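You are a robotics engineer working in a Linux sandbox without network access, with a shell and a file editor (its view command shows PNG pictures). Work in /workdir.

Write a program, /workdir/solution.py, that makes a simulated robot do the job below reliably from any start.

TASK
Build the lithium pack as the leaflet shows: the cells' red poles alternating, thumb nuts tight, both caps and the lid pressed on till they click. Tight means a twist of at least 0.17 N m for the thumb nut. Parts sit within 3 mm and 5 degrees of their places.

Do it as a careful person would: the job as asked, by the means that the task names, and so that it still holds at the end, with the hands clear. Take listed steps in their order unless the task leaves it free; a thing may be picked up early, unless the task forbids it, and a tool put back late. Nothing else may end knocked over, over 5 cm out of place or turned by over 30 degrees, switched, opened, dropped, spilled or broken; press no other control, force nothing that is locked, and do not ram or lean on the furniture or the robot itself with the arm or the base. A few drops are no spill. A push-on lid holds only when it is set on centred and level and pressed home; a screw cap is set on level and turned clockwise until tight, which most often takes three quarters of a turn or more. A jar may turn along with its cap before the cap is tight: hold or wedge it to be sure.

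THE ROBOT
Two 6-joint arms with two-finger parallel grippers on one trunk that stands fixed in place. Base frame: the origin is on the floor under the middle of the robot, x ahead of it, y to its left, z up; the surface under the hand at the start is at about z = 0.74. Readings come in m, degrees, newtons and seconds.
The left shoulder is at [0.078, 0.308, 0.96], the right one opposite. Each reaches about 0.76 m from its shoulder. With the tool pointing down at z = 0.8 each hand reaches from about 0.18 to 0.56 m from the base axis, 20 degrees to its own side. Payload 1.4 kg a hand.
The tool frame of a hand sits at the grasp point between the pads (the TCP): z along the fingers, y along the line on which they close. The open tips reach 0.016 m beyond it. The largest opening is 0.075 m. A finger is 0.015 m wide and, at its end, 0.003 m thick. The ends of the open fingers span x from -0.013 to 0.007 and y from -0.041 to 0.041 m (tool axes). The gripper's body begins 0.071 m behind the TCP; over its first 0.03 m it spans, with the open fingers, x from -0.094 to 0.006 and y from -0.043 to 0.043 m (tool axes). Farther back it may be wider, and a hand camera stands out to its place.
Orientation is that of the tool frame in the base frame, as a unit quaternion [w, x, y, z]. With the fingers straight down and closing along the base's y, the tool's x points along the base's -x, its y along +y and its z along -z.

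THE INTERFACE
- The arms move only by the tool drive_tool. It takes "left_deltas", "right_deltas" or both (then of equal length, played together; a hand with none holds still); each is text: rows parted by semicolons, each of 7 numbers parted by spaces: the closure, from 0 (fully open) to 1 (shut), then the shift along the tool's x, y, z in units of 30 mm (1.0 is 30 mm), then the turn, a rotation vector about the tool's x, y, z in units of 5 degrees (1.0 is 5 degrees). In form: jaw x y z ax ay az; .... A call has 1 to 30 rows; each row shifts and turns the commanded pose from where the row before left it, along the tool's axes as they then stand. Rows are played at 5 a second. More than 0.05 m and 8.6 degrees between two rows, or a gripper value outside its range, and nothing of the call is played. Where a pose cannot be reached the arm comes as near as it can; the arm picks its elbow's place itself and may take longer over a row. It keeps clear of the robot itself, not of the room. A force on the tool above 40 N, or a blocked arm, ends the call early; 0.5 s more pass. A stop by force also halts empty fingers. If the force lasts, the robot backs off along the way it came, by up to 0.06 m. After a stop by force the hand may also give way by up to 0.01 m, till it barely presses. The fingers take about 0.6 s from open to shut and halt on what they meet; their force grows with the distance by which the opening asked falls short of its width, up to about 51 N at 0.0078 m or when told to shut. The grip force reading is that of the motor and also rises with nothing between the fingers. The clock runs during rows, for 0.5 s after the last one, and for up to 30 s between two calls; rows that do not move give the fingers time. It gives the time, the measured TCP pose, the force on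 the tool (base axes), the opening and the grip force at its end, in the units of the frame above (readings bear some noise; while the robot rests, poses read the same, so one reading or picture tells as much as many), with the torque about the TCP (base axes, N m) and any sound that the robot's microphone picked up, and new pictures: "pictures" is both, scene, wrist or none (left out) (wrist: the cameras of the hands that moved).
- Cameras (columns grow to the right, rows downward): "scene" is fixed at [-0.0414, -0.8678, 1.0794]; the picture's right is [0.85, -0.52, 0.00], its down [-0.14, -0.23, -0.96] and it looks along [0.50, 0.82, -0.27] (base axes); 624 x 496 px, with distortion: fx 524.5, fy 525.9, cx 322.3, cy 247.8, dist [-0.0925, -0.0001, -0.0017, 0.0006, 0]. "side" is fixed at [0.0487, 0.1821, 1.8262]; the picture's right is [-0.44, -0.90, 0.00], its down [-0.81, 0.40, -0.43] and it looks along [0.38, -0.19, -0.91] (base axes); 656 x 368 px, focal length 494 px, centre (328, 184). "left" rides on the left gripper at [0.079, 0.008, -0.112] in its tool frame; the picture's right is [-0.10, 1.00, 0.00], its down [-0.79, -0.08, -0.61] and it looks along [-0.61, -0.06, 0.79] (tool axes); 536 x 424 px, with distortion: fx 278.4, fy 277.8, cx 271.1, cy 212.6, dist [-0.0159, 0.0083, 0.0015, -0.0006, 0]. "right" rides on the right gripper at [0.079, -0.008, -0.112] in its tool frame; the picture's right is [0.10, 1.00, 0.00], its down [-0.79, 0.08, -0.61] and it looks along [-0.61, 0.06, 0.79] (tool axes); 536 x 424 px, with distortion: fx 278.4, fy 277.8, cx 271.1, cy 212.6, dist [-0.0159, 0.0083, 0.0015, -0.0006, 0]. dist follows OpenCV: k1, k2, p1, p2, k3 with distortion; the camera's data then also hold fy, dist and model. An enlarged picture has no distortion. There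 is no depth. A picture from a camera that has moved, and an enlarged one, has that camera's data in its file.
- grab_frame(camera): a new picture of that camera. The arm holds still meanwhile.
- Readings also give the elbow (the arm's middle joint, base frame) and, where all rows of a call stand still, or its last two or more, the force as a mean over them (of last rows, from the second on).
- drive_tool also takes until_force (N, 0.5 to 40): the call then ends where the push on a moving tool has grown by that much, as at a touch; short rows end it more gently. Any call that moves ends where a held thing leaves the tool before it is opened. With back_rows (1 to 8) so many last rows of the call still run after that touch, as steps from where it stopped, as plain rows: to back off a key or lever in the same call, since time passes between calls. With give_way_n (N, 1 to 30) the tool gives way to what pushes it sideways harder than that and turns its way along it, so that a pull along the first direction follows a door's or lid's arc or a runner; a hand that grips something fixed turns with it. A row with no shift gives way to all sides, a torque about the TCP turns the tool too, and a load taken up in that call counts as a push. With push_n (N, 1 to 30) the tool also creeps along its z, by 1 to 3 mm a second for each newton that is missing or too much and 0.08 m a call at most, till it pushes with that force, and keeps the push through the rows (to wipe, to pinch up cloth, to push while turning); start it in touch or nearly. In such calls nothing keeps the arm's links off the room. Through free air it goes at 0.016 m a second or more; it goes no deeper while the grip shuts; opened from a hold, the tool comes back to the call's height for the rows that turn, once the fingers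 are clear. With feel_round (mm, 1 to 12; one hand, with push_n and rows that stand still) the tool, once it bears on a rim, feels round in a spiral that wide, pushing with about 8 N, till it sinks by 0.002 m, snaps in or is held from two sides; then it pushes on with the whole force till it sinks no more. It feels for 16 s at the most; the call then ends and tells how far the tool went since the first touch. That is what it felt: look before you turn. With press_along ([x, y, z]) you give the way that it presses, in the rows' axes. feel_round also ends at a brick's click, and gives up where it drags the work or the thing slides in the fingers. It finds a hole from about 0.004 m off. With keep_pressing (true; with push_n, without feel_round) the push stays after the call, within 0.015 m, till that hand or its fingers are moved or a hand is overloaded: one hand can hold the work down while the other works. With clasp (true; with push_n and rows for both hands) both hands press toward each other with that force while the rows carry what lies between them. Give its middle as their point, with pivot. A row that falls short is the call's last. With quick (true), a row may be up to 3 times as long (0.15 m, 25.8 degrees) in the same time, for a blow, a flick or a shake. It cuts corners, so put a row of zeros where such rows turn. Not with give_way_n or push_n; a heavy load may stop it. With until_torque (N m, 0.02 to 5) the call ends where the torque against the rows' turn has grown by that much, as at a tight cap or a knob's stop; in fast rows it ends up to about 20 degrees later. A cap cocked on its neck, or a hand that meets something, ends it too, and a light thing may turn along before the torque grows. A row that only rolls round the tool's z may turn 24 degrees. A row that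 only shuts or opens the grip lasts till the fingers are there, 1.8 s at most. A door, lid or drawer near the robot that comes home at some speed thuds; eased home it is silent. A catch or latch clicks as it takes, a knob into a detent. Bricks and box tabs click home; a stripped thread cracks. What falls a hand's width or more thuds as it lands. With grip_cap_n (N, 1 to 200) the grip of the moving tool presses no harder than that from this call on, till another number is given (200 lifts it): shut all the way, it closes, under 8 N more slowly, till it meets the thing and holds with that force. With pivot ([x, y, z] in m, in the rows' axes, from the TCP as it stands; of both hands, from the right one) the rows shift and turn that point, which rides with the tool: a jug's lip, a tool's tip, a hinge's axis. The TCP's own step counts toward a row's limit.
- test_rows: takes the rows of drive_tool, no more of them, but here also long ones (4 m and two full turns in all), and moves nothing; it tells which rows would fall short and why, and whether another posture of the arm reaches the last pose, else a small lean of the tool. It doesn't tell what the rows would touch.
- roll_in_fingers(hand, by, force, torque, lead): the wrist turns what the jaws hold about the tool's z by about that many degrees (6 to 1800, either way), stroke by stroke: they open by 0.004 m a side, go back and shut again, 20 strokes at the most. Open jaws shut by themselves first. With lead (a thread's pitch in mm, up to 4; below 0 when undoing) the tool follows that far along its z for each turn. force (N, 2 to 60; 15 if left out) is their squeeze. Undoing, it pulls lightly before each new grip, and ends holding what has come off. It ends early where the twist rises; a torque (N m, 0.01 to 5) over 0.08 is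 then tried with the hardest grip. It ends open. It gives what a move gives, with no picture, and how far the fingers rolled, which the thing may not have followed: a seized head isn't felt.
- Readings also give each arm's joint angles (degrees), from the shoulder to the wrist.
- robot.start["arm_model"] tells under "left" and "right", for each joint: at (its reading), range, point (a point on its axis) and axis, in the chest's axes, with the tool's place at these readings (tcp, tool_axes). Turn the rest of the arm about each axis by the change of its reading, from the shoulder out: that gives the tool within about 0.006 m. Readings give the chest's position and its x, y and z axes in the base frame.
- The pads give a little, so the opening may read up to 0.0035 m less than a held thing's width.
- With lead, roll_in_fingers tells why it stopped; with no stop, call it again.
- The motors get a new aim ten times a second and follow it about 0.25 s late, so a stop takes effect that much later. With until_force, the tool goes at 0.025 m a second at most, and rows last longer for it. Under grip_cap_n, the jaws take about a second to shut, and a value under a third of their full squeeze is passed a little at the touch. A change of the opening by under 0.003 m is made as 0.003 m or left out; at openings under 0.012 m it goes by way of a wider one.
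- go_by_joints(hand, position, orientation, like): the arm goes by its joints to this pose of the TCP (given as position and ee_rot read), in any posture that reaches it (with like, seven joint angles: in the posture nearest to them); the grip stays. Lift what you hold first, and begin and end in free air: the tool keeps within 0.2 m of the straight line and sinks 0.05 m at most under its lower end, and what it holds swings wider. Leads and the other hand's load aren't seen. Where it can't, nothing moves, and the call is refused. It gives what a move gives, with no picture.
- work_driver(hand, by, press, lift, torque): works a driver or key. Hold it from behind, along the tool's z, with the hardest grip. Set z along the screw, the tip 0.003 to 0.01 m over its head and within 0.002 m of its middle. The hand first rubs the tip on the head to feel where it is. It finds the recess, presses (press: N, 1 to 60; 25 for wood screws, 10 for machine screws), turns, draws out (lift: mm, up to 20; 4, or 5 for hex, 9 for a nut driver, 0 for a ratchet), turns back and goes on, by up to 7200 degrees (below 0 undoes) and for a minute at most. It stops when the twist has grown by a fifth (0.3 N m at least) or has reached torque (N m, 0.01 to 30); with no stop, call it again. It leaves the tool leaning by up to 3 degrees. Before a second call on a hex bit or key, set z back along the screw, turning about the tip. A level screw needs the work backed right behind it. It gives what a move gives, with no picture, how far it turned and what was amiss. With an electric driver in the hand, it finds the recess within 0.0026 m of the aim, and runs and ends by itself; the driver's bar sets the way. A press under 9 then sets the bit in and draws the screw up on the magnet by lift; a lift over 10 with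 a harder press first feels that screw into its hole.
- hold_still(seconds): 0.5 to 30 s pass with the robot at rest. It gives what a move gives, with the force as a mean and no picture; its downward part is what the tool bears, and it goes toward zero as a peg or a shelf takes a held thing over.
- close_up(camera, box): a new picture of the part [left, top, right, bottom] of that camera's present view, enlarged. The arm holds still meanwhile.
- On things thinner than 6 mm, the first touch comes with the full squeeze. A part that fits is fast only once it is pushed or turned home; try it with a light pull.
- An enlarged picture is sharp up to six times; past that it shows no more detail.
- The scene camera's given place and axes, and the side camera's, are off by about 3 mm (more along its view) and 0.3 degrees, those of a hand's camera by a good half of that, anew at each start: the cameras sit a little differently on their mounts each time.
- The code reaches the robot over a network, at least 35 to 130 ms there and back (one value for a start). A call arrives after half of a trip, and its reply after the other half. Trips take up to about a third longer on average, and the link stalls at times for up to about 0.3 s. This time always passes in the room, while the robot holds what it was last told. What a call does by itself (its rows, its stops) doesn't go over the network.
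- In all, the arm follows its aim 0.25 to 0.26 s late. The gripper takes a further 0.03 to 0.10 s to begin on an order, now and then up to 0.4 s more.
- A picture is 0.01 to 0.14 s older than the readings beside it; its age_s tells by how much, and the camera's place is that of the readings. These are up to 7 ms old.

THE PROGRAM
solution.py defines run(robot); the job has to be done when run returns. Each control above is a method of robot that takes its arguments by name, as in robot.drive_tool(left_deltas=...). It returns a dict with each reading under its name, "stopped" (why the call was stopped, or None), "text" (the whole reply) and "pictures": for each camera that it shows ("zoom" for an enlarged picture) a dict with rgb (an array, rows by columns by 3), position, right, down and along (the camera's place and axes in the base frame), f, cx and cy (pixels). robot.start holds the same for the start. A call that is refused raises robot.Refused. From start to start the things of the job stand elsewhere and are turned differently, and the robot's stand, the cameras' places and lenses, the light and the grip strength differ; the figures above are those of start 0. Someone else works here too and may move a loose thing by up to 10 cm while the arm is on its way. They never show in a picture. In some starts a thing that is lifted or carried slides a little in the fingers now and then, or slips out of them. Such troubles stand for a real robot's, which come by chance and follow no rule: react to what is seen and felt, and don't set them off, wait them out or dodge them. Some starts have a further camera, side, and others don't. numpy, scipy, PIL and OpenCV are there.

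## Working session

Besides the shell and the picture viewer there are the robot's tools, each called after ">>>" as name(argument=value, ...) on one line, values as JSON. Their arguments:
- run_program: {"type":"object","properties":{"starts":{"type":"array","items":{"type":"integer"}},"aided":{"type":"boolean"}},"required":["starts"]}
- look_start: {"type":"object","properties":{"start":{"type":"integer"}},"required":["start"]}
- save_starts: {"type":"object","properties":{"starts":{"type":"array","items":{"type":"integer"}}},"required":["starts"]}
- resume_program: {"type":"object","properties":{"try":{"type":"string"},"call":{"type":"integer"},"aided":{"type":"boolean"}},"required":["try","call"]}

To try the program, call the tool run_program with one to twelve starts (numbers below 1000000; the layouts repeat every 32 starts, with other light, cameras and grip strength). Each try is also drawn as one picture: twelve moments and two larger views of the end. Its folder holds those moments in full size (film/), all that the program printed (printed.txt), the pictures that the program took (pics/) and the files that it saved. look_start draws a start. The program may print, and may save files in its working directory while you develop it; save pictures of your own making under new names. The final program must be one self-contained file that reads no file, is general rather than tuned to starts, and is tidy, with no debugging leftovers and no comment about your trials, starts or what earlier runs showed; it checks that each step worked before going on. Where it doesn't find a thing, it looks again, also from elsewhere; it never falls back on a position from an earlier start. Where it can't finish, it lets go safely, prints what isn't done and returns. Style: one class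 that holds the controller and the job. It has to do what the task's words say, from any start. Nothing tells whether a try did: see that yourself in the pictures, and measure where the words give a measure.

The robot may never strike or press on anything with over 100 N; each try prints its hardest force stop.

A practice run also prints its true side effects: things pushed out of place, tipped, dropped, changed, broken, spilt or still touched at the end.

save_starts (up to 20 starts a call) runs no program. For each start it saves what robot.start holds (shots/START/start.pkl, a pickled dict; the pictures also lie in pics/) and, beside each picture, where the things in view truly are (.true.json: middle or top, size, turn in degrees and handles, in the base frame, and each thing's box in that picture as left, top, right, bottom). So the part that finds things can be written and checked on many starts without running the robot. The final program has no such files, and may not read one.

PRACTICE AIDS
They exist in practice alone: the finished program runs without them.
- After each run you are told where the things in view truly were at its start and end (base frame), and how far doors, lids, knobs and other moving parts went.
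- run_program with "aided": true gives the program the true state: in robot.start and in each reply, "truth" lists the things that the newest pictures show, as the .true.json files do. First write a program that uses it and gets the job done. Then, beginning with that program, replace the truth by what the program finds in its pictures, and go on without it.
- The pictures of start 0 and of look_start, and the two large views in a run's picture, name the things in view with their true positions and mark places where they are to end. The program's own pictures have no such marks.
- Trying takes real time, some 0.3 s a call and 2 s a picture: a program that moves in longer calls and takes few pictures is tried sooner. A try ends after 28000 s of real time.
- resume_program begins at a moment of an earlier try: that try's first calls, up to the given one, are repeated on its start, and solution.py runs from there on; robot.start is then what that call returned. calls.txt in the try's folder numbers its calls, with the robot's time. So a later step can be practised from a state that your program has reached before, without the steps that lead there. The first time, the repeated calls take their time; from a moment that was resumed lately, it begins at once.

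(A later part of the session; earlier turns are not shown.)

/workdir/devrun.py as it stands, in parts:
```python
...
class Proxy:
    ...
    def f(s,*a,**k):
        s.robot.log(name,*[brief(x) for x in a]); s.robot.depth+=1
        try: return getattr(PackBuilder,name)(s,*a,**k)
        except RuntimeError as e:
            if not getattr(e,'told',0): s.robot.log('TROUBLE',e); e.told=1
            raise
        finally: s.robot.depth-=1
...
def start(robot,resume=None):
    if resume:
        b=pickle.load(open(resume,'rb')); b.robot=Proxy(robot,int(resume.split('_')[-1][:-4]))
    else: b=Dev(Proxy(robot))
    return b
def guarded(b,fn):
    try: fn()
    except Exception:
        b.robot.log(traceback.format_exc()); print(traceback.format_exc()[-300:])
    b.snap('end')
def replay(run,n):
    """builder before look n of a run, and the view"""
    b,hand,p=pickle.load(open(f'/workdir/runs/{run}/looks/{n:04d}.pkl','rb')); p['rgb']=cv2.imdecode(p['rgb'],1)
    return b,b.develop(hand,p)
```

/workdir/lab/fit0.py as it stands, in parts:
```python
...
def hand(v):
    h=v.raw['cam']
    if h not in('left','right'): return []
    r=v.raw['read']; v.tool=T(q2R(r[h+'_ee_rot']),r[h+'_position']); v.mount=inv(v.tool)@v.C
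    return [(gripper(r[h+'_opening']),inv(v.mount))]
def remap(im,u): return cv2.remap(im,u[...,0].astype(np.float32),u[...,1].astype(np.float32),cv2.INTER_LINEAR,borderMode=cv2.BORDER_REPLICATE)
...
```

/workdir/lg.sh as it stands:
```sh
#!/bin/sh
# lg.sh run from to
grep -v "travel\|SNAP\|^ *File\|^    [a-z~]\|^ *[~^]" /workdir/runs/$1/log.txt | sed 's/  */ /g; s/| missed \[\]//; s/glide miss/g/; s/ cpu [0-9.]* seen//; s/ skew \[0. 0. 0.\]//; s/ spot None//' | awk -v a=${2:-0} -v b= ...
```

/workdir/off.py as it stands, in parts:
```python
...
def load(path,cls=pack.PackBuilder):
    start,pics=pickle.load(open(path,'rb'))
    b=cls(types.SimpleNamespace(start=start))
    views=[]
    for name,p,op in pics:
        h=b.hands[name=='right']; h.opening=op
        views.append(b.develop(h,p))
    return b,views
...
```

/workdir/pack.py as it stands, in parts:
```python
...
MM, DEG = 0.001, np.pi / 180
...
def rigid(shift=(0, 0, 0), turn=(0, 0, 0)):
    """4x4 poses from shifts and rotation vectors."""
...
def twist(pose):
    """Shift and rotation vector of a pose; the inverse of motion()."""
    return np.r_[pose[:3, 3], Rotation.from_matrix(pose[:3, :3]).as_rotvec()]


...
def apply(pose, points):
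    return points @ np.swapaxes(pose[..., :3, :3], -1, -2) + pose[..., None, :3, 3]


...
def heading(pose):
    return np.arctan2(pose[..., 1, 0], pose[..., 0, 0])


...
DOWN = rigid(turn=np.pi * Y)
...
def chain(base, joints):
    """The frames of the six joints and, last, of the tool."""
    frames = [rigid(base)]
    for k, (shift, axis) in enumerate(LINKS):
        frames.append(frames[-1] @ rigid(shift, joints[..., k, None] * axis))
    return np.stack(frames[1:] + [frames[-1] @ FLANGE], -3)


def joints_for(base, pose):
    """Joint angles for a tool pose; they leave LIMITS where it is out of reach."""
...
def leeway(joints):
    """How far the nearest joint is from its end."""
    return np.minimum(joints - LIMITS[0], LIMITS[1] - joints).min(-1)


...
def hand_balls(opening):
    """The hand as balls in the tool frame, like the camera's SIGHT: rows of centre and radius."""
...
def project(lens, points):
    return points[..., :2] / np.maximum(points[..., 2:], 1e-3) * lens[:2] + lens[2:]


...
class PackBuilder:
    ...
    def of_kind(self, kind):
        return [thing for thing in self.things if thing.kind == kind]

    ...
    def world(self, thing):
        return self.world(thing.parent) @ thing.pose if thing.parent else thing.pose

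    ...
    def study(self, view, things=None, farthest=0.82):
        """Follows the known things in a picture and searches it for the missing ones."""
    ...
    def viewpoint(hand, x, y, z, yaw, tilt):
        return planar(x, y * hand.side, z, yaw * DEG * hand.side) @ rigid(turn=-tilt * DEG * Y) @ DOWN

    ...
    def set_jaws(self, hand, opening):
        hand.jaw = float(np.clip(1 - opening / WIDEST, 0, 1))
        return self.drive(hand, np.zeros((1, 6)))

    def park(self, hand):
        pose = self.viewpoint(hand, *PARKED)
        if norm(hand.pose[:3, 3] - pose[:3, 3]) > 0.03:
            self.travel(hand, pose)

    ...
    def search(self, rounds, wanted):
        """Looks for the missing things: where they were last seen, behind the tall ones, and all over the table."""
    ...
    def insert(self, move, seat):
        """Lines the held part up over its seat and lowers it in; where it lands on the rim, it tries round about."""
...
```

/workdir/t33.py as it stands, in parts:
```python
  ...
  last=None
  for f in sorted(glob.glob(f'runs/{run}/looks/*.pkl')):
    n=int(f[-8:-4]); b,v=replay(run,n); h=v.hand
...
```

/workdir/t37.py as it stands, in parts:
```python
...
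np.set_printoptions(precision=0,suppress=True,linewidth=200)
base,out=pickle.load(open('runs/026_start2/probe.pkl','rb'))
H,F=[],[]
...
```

```bash
cd /workdir; ./lg.sh 024_start2 704 735 150 | sed 's/look \(left\|right\).*| missed/look missed/; s/look \(left\|right\).*in hand/look inhand/' | cut -c1-140; grep -h "LANDED nut" runs/024_start*/log.txt | sed 's/.*\[\(.*\)\].*tilt [0-9.]* /\1 /' | awk '{printf "%s%s ", $3, ($4=="RIM"?"R":"")}'; echo; grep -h "LANDED [a-mo-z]" runs/024_start*/log.txt | sed 's/.*LANDED \(.*\) \[\(.*\)\].*tilt [0-9.]* /\2 \1 /' | awk '{a[$4]=a[$4] " " $3 ($NF=="RIM"?"R":"")} END{for(k in a) print k, a[k]}'
```

```text
 704 1094.0 g [4.8 0.7 3. ] [ 0.7 -0.6 0.2] F [8.2 8.6 1.4] z 129.7
 705 1094.8 g [ 0.5 -2.1 -1.4] [-0.2 0.2 0.4] F [-4.3 -5.7 -3.1] z 125.3
 706 1095.6 g [-0.7 -0.7 -2. ] [-0.2 0.2 0. ] F [-4.1 -4.8 -2. ] z 124.7
 707 1096.4 g [0.5 1.1 2.9] [ 0.2 -0.2 -0.1] F [-5.6 -7.1 -2.6] z 129.6
 708 1097.2 g [-0. 0.8 -0. ] [ 0. 0. -0.1] F [-2. -2.7 -0.3] z 126.6
 709 1097.2 look missed ['spacer 8'] in hand [-0.9 -0. -1. 0.3 0.9 0
 710 1098.6 g [-0.9 0.3 0.7] [ 0.1 0.1 -0.1] F [-3.7 -5.3 -2.3] z 127.3
 711 1099.4 g [-0.2 1. 1. ] [ 0.1 -0. -0.2] F [1.7 0.8 0.1] z 127.6
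 712 1100.2 g [-0.1 0.7 -0.2] [ 0.1 0. -0.2] F [ 1.1 1.3 -0.1] z 126.5
 713 1101.0 g [-0.5 0.2 -0.3] [0. 0.1 0.2] F [-1.8 -1.9 -0.7] z 126.4
 714 1101.0 look missed ['spacer 8'] in hand [-1. -0. -0.8 0.3 1. 0.
 715 1103.1 g [ 0.5 1.6 10.5] [ 0.7 -0.6 0.1] F [3.9 3.9 4.2] z 118.7
 715 1103.1 LANDED nut [-1.6 0.1 6.5] tilt 0.9 RIM
 716 1103.1 look missed ['spacer 8'] in hand [-1.1 -0. -0.7 0.3 1. 0
 716 1103.1 line_up right nut 17 0.0006 
 717 1104.6 g [ 1.2 0.4 -6.1] [ 0.2 -0. 0.2] F [-8.5 -7.1 -2.6] z 120.5
 718 1105.4 g [-0.1 0.8 -0.8] [-0.2 -0.3 -0.2] F [-3.5 -4.1 -1.7] z 125.9
 719 1106.3 g [ 1.2 1.3 -0.5] [-0.1 -0.1 0.1] F [7.4 9.6 1.4] z 126.2
 720 1107.1 g [-0.9 -1.9 -4.4] [-0.6 0.5 0.1] F [ 9.9 10.3 0.8] z 122.3
 721 1107.9 g [-0.2 -1.7 -0.6] [-0. 0.1 0.1] F [3.8 3.7 1.2] z 126.1
 722 1107.9 look missed ['spacer 8'] in hand [-1.1 0. -0.6 0.3 1.1 0
 723 1109.2 g [-0.7 -0.5 -0.8] [ 0.1 0.1 -0. ] F [-2.4 -2.9 -1.4] z 125.8
 724 1109.9 g [1. 1.8 3.2] [ 0.3 -0.6 -0.1] F [3.2 5.5 1.8] z 129.8
 725 1110.7 g [0.9 0.8 0.6] [ 0. -0.1 -0. ] F [6.9 8.7 1.1] z 127.2
 726 1111.5 g [-0.6 -1. -2. ] [-0.3 0.2 0. ] F [7.2 9.6 0.9] z 124.7
 727 1112.4 g [1. 0.8 2.6] [ 0.2 -0.2 0.1] F [7.6 8. 1.1] z 129.2
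 728 1112.4 look missed ['spacer 8'] in hand [-1.2 0. -0.6 0.4 1.2 0
 729 1114.5 g [ 0.3 -0.2 10.3] [ 0.4 -0.2 0.1] F [-1. -1.2 1.6] z 118.4
 729 1114.5 LANDED nut [0.2 0.3 6.3] tilt 0.5 RIM
 730 1114.5 look missed ['spacer 8'] in hand [-1.2 0. -0.5 0.4 1.3 0
 730 1114.5 line_up right nut 17 0.0006 
 731 1116.0 g [ 1.7 1.8 -4. ] [ 0.5 -0. -0. ] F [-3.8 -5. -4.2] z 122.7
 732 1116.8 g [ 0.1 1.3 -0.9] [-0.1 -0.3 -0.1] F [ 5.4 6.1 -0.4] z 125.8
 733 1117.6 g [-0.4 -0.5 -3.3] [-0.4 0.1 0. ] F [2.6 2.5 0.5] z 123.3
 734 1118.4 g [-0.8 -1. -2.2] [-0.4 0.1 0.1] F [7.2 6.9 0.2] z 124.4
 735 1119.2 g [-0.3 -1.1 -1.3] [-0.1 -0. 0. ] F [-7.1 -7.9 -2.6] z 125.4
3.1 3.1 2.3 2.7 2.5 7.4R 2.7 2.2 7.5R 2.8 2.4 2.7 2.2 2. 2. 2.6 1.8 6.5R 6.3R 6.R 5.8R 5.9R 5.4 2.2 2.4 2.3 2.4 2.8 2.8 1.6 2.7 7.3R 2.1 7.R 7.R 2.6 7.5R 7.7R 2.8 2.8 3. 3. 8.R 3.4 3.3 2.4 
spacer  58.5 52.7 51.7 49.4 52.8 49.1 52.3 50.7 55.8 48.6 49.7 53.4 48.8 51.8 61.7R 56.3 52.6 49.1 55.1 54.3 49.5 51.8 52. 52.2 55. 51.6
cell  55. 48.2 50.9 51. 53. 50. 50. 50.1 51.1 50.7 49.8 53.3 50.4 55.7 50.3 53.4 54.3 53.5 49. 50.6 54.8 52.6 51.6 51.9 50.9 51.9 49.5 49.7 53.5 54.2 57.9
lid  1.2 0.8 1.8
red  1.9 1. 1.6
black  1.9 1.6 2.2
bar  -0.3 -0.7 -0.4 -0.5 -0.7 1.2 -0.4 -1.3 -1.3 -1.4 22.3R 23.7R 23.5R 23.6R 20.9R 19.4R 24.3R 19.9R 23.3R 18.4R -1.1 -1. -0.6 -1. -1.7 2. -0.6 -0.8 -0.5 9.9R 1.3
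```

```bash
cd /workdir && cat > t38.py <<'EOF'
from devrun import *
b,v=replay('024_start4',69); v=b.study(v)
a=v.raw[60:330,130:430]
b,v=replay('024_start4',71); 
c=v.raw[60:330,130:430]
cv2.imwrite('tmp/a.png',cv2.resize(np.hstack([a,c]),None,fx=2.2,fy=2.2,interpolation=cv2.INTER_CUBIC)[...,::-1])
EOF
python3 t38.py; ls runs/024_start4/looks | head -30 | tr '\n' ' '
```

```text
0004.pkl 0006.pkl 0008.pkl 0010.pkl 0012.pkl 0014.pkl 0017.pkl 0019.pkl 0021.pkl 0023.pkl 0025.pkl 0027.pkl 0031.pkl 0034.pkl 0040.pkl 0043.pkl 0045.pkl 0047.pkl 0050.pkl 0057.pkl 0060.pkl 0063.pkl 0066.pkl 0069.pkl 0071.pkl 0077.pkl 0083.pkl 0089.pkl 0095.pkl 0102.pkl 
```

View /workdir/tmp/a.png

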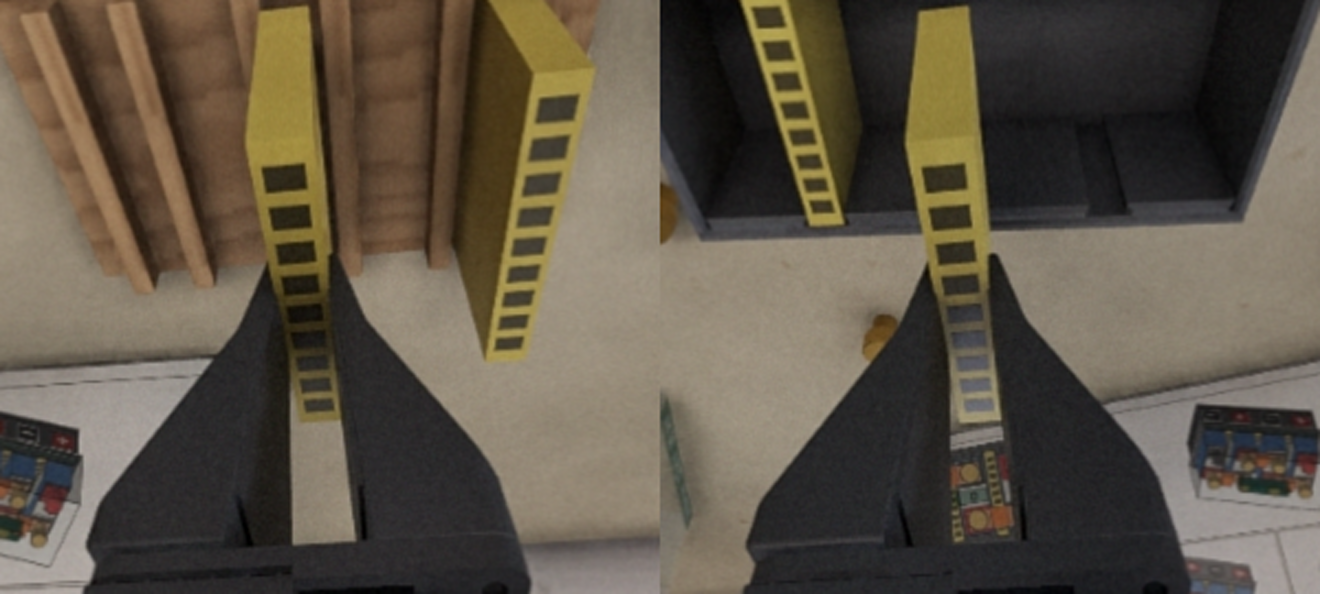

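```bash
cd /workdir && cat > solution.py <<'EOF'
import sys; sys.path.insert(0,'/workdir')
import devrun, numpy as np, re, pickle
from pack import *
def run(robot):
    b=devrun.start(robot); L=b.robot.log; R=b.robot
    h=b.hands[0]; rng=np.random.default_rng(1); units=np.repeat([30*MM,5*DEG],3)
    def job():
        b.park(b.hands[1]); out=[]
        for opening in (0.032,0.075):
          b.set_jaws(h,opening); n=len(out)
          while len(out)<n+(420 if opening<0.05 else 130):
            y,z,yaw,tilt=rng.uniform(-0.2,0.56),rng.uniform(0.755,0.83),rng.uniform(-180,180),rng.choice([0,0,0,10,20,30,45,-20,-40])
            far=b.viewpoint(h,0.30,y,z,yaw,tilt); near=b.viewpoint(h,0.165,y,z,yaw,tilt)
            J=joints_for(h.base,np.array([far,rigid((0.015,0,0))@near]))
            if leeway(J).min()<3*DEG or (apply(far,hand_balls(opening)[:,:3])[:,2]).min()<0.745: continue
            path=chain(h.base,np.linspace(joints_for(h.base,h.aim),J[0],7))[:,6]
            poses=np.r_[path,[near]]
            rows=';'.join(' '.join(f'{v:.4f}' for v in [h.jaw,*(twist(s)/units)]) for s in inv(poses[:-1])@poses[1:])
            try: t=robot.test_rows(left_deltas=rows)['text']
            except robot.Refused as e: t='REFUSED '+str(e)
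            out.append((far,near,opening,t))
        pickle.dump((h.base,out),open('probe.pkl','wb'))
    devrun.guarded(b,job)
EOF
cat > t38.py <<'EOF'
from devrun import *
ims=[]
for run,n in (('024_start4',63),('024_start0',60),('024_start7',63)):
    import glob
    n=min((int(f[-8:-4]) for f in glob.glob(f'runs/{run}/looks/*.pkl')),key=lambda k:abs(k-n))
    b,v=replay(run,n); v=b.study(v)
    for t in b.of_kind('spacer'):
        P=inv(v.hand.camera)@b.world(t)
        if t not in v.seen or P[2,3]>0.26: continue
        g=np.stack(np.meshgrid(np.arange(-48,48,0.1),np.arange(-8,8,0.1),62),-1)[:,:,0][...,[1,0,2]]*MM
        px=project(v.lens,apply(P,g)).astype(np.float32)
        im=cv2.remap(v.raw,px,None,cv2.INTER_CUBIC); ims.append(im)
        prof=im[60:100,:,0].mean(0); mid=(np.percentile(prof[60:-60],90)+np.percentile(prof[60:-60],10))/2
        print(run,n,t.name,P[2,3].round(2),(np.flatnonzero(np.diff(prof>mid))*0.1-48).round(1))
        prof=im[:,465:495,0].mean(1); print('   across',(np.flatnonzero(np.diff(prof>mid))*0.1-8).round(1))
EOF
python3 t38.py
```

```text
024_start4 63 spacer 8 0.2 [-38.9 -33.3 -29.9 -24.3 -20.7 -15.3 -12.   -6.1  -2.9   2.8   6.   11.8  15.   20.8  24.2  29.7  33.3  38.7]
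   across [-7.3 -4.1  4.   6.5]
024_start4 63 spacer 9 0.19 [-39.  -33.5 -30.1 -24.4 -21.  -15.4 -12.   -6.3  -2.9   2.7   6.1  11.8  15.1  20.7  24.2  29.8  33.2  38.8]
   across [-6.2 -3.9  4. ]
```

>>> run_program(starts=[2])

```text
start 2: the program ran to its end; ended at 52 s after 553 calls; force stops 0; side effects: none; picture: runs/027_start2/film.png
truly, at the start (base frame, m): cell case middle [0.459, 0.048, 0.774], turned -89.0 degrees; lithium cell middle [0.325, 0.456, 0.798], turned -109.0 degrees; lithium cell middle [0.405, 0.311, 0.798], turned -118.0 degrees; lithium cell middle [0.32, 0.29, 0.798], turned -168.0 degrees; lithium cell middle [0.303, 0.156, 0.798], turned -16.0 degrees; air spacer middle [0.542, 0.364, 0.779], turned -100.0 degrees; air spacer middle [0.532, 0.31, 0.779], turned -100.0 degrees; air spacer middle [0.523, 0.256, 0.779], turned -100.0 degrees; bus bar middle [0.405, -0.21, 0.747], turned 25.0 degrees; bus bar middle [0.307, -0.228, 0.747], turned 3.0 degrees; bus bar middle [0.297, -0.401, 0.747], turned 33.0 degrees; thumb nut middle [0.607, 0.076, 0.752], turned 154.0 degrees; thumb nut middle [0.417, -0.276, 0.752], turned -150.0 degrees; thumb nut middle [0.557, 0.13, 0.752], turned -137.0 degrees; thumb nut middle [0.441, -0.117, 0.752], turned -164.0 degrees; thumb nut middle [0.373, -0.098, 0.752], turned 178.0 degrees
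truly, at the end (base frame, m): cell case middle [0.459, 0.048, 0.774], turned -89.0 degrees; lithium cell middle [0.325, 0.456, 0.798], turned -109.0 degrees; lithium cell middle [0.405, 0.311, 0.798], turned -118.0 degrees; lithium cell middle [0.32, 0.29, 0.798], turned -168.0 degrees; lithium cell middle [0.303, 0.156, 0.798], turned -16.0 degrees; air spacer middle [0.542, 0.364, 0.779], turned -100.0 degrees; air spacer middle [0.532, 0.31, 0.779], turned -100.0 degrees; air spacer middle [0.523, 0.256, 0.779], turned -100.0 degrees; bus bar middle [0.405, -0.21, 0.747], turned 25.0 degrees; bus bar middle [0.307, -0.228, 0.747], turned 3.0 degrees; bus bar middle [0.297, -0.401, 0.747], turned 33.0 degrees; thumb nut middle [0.607, 0.076, 0.752], turned 154.0 degrees; thumb nut middle [0.417, -0.276, 0.752], turned -150.0 degrees; thumb nut middle [0.557, 0.13, 0.752], turned -137.0 degrees; thumb nut middle [0.441, -0.117, 0.752], turned -164.0 degrees; thumb nut middle [0.373, -0.098, 0.752], turned 178.0 degrees
```

```bash
cd /workdir && cat > t37.py <<'EOF'
from off import *
import re
np.set_printoptions(precision=0,suppress=True,linewidth=200)
base,out=pickle.load(open('runs/027_start2/probe.pkl','rb'))
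R=[]
for far,near,op,t in out:
    m=re.search(r'short: row (\d+) \(row \d+: (.*?); short by ([0-9.]+) m',t)
    if not m or m[1]!='7' or 'body' not in m[2]: continue
    P=rigid((float(m[3]),0,0))@near; B=hand_balls(op)
    pts=apply(P,B[:,:3])/MM
    o=np.stack([pts[...,0]-165,abs(pts[...,1])-450,pts[...,2]-836,785-pts[...,2]],-1)
    g=norm(np.maximum(o,0),axis=-1)+np.minimum(o.max(-1),0)-B[:,3]/MM; k=g.argmin()
    R.append([op/MM,*(P[:3,3]/MM),np.degrees(heading(P@DOWN)),np.degrees(np.arcsin(-P[2,0])),g[k],*(B[k,:3]/MM)])
R=np.array(R); print(len(out),len(R)); pickle.dump(R,open('tmp/fence.pkl','wb'))
for op in (32,75):
  for name,sel in (('tips',R[:,9]>-15),('fingers',(R[:,9]<-15)&(R[:,9]>-60)),('body',(R[:,9]<-60)&(R[:,7]<5)),('camera',(R[:,9]<-60)&(R[:,7]>5))):
    s=sel&(abs(R[:,0]-op)<1)
    if s.any(): print(op,name,s.sum(),np.percentile(R[s,6],[0,10,25,50,75,90,100]))
s=(R[:,0]<50)&(abs(R[:,4])<25)&(R[:,5]==R[:,5])&(abs(R[:,5])<1)
print(R[s][np.argsort(R[s,2])][:,1:])
s=(R[:,0]<50)&(R[:,1]<203); print(R[s][np.argsort(R[s,1])][:24,1:])
EOF
python3 t37.py
```

```text
550 464
32 tips 40 [-3. -2.  0.  1.  4.  8. 12.]
32 fingers 207 [-10.   2.   4.   7.  10.  15.  52.]
32 body 77 [-17.  -7.  -4.   0.   3.  14.  26.]
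32 camera 30 [-18. -17. -14.   1.   9.  19.  47.]
75 tips 14 [-2. -1. -1.  0.  1.  6.  8.]
75 fingers 67 [-11.  -1.   2.   6.  10.  13.  19.]
75 body 21 [-6. -4. -2. -0.  3. 10. 20.]
75 camera 8 [-16.  -6.   4.   9.  11.  13.  14.]
[[ 184. -165.  772.   21.    0.    3.   -6.   28.  -52.]
 [ 185. -156.  816.   24.    0.    5.    0.   22.  -22.]
 [ 185. -137.  803.   23.    0.    5.   -2.   24.  -36.]
 [ 187. -116.  765.  -24.    0.    2.   -8.  -32.  -80.]
 [ 173. -109.  759.    2.    0.   -1.   -8.   32.  -80.]
 [ 176.  -78.  828.    6.    0.    3.    4.   18.    0.]
 [ 180.  -75.  778.   12.    0.    3.   -6.   28.  -52.]
 [ 183.  -56.  775.  -16.    0.    4.   -6.  -28.  -52.]
 [ 183.  -50.  760.  -16.    0.    2.   -8.  -32.  -80.]
 [ 181.  -42.  777.  -11.    0.    5.   -6.  -28.  -52.]
 [ 185.  -35.  779.   21.    0.    3.   -6.   28.  -52.]
 [ 186.  -28.  763.  -20.    0.    3.   -8.  -32.  -80.]
 [ 177.  -15.  792.    8.    0.    3.   -2.   24.  -36.]
 [ 182.   -2.  779.   17.    0.    2.   -6.   28.  -52.]
 [ 177.   28.  822.  -11.    0.    2.    2.  -20.  -10.]
 [ 171.   31.  798.   -0.    0.   -0.   -2.  -24.  -36.]
 [ 175.   55.  804.    6.    0.    2.    0.   22.  -22.]
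 [ 178.  110.  791.  -10.    0.    3.   -2.  -24.  -36.]
 [ 178.  112.  811.   12.    0.    2.    0.   22.  -22.]
 [ 187.  120.  764.   25.    0.    2.   -8.   32.  -80.]
 [ 171.  132.  800.   -0.    0.   -0.   -2.  -24.  -36.]
 [ 184.  157.  762.   21.    0.    0.   -8.   32.  -80.]
 [ 174.  178.  762.    5.    0.   -0.   -8.   32.  -80.]
 [ 178.  180.  768.   -7.    0.    4.   -6.  -28.  -52.]
 [ 180.  207.  790.   16.    0.    2.   -2.   24.  -36.]
 [ 183.  366.  806.  -19.    0.    5.    0.  -22.  -22.]
 [ 179.  400.  797.   15.    0.    2.   -2.   24.  -36.]
 [ 182.  416.  782.  -15.    0.    3.   -6.  -28.  -52.]
 [ 169.  427.  801.    4.    0.   -4.    0.   22.  -22.]
 [ 178.  462.  820.  -14.    0.    2.    2.  -20.  -10.]]
[[ 169.  427.  801.    4.    0.   -4.    0.   22.  -22.]
 [ 171.  132.  800.   -0.    0.   -0.   -2.  -24.  -36.]
 [ 171.  548.  814.  -72.  -40.  -10.  -55.  -32.  -80.]
 [ 171.   31.  798.   -0.    0.   -0.   -2.  -24.  -36.]
 [ 172.  436.  759.  -41.  -40.    1.   -2.  -24.  -36.]
 [ 172.   54.  790.   -7.  -20.   -1.    4.  -18.    0.]
 [ 173. -109.  759.    2.    0.   -1.   -8.   32.  -80.]
 [ 173.  416.  766.   45.  -20.   -8.    0.   22.  -22.]
 [ 174.  178.  762.    5.    0.   -0.   -8.   32.  -80.]
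 [ 175.   55.  804.    6.    0.    2.    0.   22.  -22.]
 [ 175.  -38.  777.   19.  -20.    1.    2.   20.  -10.]
 [ 175.  -95.  787.   13.  -20.    0.    4.   18.    0.]
 [ 175.  171.  789.   16.  -40.   -3.    4.   18.    8.]
 [ 176.  344.  767.   31.  -20.    0.    0.   22.  -22.]
 [ 176.  -78.  828.    6.    0.    3.    4.   18.    0.]
 [ 176.  393.  794.   14.  -40.   -3.    4.   18.    8.]
 [ 177.   49.  808.    3.  -20.    1.    4.   18.   14.]
 [ 177.  -15.  792.    8.    0.    3.   -2.   24.  -36.]
 [ 177.   28.  822.  -11.    0.    2.    2.  -20.  -10.]
 [ 178.  180.  768.   -7.    0.    4.   -6.  -28.  -52.]
 [ 178.  112.  811.   12.    0.    2.    0.   22.  -22.]
 [ 178.  468.  782.  -50.  -40.   -2.    2.  -20.  -10.]
 [ 178.  110.  791.  -10.    0.    3.   -2.  -24.  -36.]
 [ 178.  462.  820.  -14.    0.    2.    2.  -20.  -10.]]
```

```bash
cd /workdir; python3 - <<'EOF'
import pickle,glob,scipy,numpy
print(scipy.__version__,numpy.__version__)
s=pickle.load(open(sorted(glob.glob('shots/*/start.pkl'))[0],'rb'))
m=s['arm_model']['left']; print(m['range'],m['at'],s['left_joint angles'])
EOF
cat t2.py t22.py t35.py off.py | head -120
```

```text
1.16.1 2.3.5
[[-148.0, 173.0], [-88.0, 118.0], [0.0, 0.0], [2.0, 175.0], [-88.0, 88.0], [2.0, 178.0], [-118.0, 118.0]] [-23.59, 5.53, 0.0, 99.3, 74.81, 90.6, -23.43] [-23.6, 5.5, 0.0, 99.3, 74.8, 90.6, -23.4]
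from off import *
from multiprocessing import Pool
def one(path):
    k=number(path); b,views=load(path); t=time.time()
    try: b.make_out(views)
    except Exception as e:
        import traceback; return f'{k}: '+traceback.format_exc()[-400:]
    b.robot=None
    for v in views: v.shades=v.blocked=v.rgb=None
    pickle.dump((b,views),open(f'tmp/made{k}.pkl','wb'))
    return score(b,k)+f' t={time.time()-t:.0f}'
if __name__=='__main__':
    ps=[p for p in surveys() if len(sys.argv)<2 or str(number(p)) in sys.argv[1:]]
    with Pool(2) as pool:
        for r in pool.imap(one,ps): print(r,flush=True)
"""offline: plan the whole job on made surveys"""
from off import *
from multiprocessing import Pool
def desc(m):
    t=np.degrees(np.arccos(-m.take[2,2]))
    return f'{m.hand.name[0]}{t:.0f}'+(str(np.round(twist(m.skew)[4:]/DEG)) if norm(twist(m.skew))>0.01 else '')
def one(k):
    b,_=pickle.load(open(f'tmp/made{k}.pkl','rb')); out=[f'{k}: case ({b.case.pose[0,3]:.2f},{b.case.pose[1,3]:.2f},{yaw(b.case.pose):.0f})']; t0=time.time()
    for s in b.seats: s.fast=False
    out.append('stay %.0f'%b.convenience(b.case.pose[None],0.002)[0])
    m=b.plan_case()
    if m:
        p=m.spot[-1]; d=twist(inv(b.case.pose)@p)
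        out.append(f'-> ({p[0,3]:.2f},{p[1,3]:.2f},{yaw(p):.0f}) d={norm(d[:2])*1000:.0f} a={d[5]/DEG:.0f} {desc(m)} cost {b.convenience(p[None],0.002)[0]:.0f} blockers {[t.kind for t in m.blockers]}')
        for t in m.blockers:
            r=b.relay(t,keep_off=[('case',w,0.03) for w in m.spot])
            if np.isfinite(r.cost): t.pose=r.spot
            else: out.append('STUCK '+t.name)
        b.case.pose=p
    def shift(m): m.thing.parent=None; m.thing.pose=m.spot@m.put@inv(m.take); out.append('room:'+m.thing.kind)
    b.shift=shift
    for n in range(8):
        if b.make_room(): break
    out.append('t=%.0f\n   '%(time.time()-t0))
    for seat in b.seats:
        s=seat.kind[:3]+':'
        for n in range(4):
            m=b.plan(seat)
            if m is None:
                ps=b.loose(seat.kind)
                s+='FAIL'+str([np.round(b.world(p)[:2,3],2).tolist()+[round(yaw(b.world(p)))] for p in ps])
                if ps: seat.part=ps[0]; ps[0].parent=b.case; ps[0].pose=b.goal(seat); seat.done=True
                break
            if m.spot is None:
                seat.part=m.thing; m.thing.parent=b.case; m.thing.pose=b.goal(seat); seat.done=True; s+=desc(m); break
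            m.thing.parent=None; m.thing.pose=m.spot@m.put@inv(m.take); s+=('' if m.thing.kind==seat.kind else m.thing.kind)+desc(m)+'>'
        out.append(s)
    return ' '.join(out)+' t=%.0f'%(time.time()-t0)
if __name__=='__main__':
    with Pool(2) as pool:
        for r in pool.imap(one,[int(a) for a in sys.argv[1:]] or range(16)): print(r,flush=True)
"""distribution of fit qualities over saved looks"""
import sys,glob,devrun,pickle
from devrun import *
from multiprocessing import Pool
def one(a):
    run,n=a
    try: b,v=replay(run,n)
    except Exception as e: return []
    if v.hand.white is None: return []
    out=[]; al=b.align
    def align(view,thing,*a):
        f=al(view,thing,*a)
        if f and thing.kind!='fingers': out.append((run,n,thing.name,thing.kind,f.count,f.quality,f.weakest,f.pose[2,3]))
        return f
    b.align=align
    b.study(v)
    return out
if __name__=='__main__':
    jobs=[(r,int(f[-8:-4])) for r in sys.argv[1:] for f in sorted(glob.glob(f'runs/{r}/looks/*.pkl'))]
    with Pool(2) as p: R=sum(p.map(one,jobs),[])
    pickle.dump(R,open('tmp/q.pkl','wb'))
    for kind in STOCK:
        q=np.array([r[4:] for r in R if r[3]==kind and r[5]>0.45 and r[4]>=10])
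        if len(q): print(kind,len(q),'quality pct',np.percentile(q[:,1],[1,5,25,50]).round(2).tolist(),'weakest',np.percentile(q[:,2],[0,1,5,25,50]).round(2).tolist())
    for r in R:
        if r[5]>0.45 and r[4]>=10 and r[6]<0.3: print(r[0],r[1],r[2],r[4],'%.2f %.2f %.2f'%r[5:])
"""offline helpers: run make_out on saved surveys, draw overlays"""
import os; os.environ['OPENBLAS_NUM_THREADS']='1'
import sys, pickle, json, time, glob, types
sys.path.insert(0,'/workdir')
import numpy as np, cv2, pack
from pack import *
from PIL import Image
KIND={'cell case':'case','lithium cell':'cell','air spacer':'spacer','bus bar':'bar','thumb nut':'nut'}
def truth(k):
    t=json.load(open(f'/workdir/shots/{k%32}/pics/000_scene.true.json'))
    return t
def load(path,cls=pack.PackBuilder):
    start,pics=pickle.load(open(path,'rb'))
    b=cls(types.SimpleNamespace(start=start))
    views=[]
    for name,p,op in pics:
        h=b.hands[name=='right']; h.opening=op
        views.append(b.develop(h,p))
    return b,views
def overlay(b,view,scale=1.5,prep=True,things=None):
    if prep: b.prepare(view)
    img=cv2.resize(view.raw,None,fx=scale,fy=scale,interpolation=cv2.INTER_CUBIC).copy()
    fingers=Record(name="fingers", kind="fingers", parent=view.hand, pose=np.eye(4), columns=None)
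    for t in (things or b.others())+[fingers]:
        pose=inv(view.hand.camera)@b.world(t)
        if pose[2,3]<0.02: continue
        m=b.marks(view,t,pose,1)
        if m is None: continue
        px=(project(view.lens,apply(pose,m.points))+0.5)*scale-0.5
        col=(0,255,0) if t in view.seen else (255,0,255)
        for (x,y),s in zip(px,m.sharp):
            cv2.circle(img,(int(round(x*16)),int(round(y*16))),10 if s else 4,col if s else (0,200,255),-1,cv2.LINE_AA,4)
    return img
def sheet(imgs,cols,path):
    h=max(i.shape[0] for i in imgs); w=max(i.shape[1] for i in imgs)
    rows=-(-len(imgs)//cols); out=np.zeros((rows*h,cols*w,3),np.uint8)
    for n,i in enumerate(imgs):
        out[n//cols*h:n//cols*h+i.shape[0],n%cols*w:n%cols*w+i.shape[1]]=i
```

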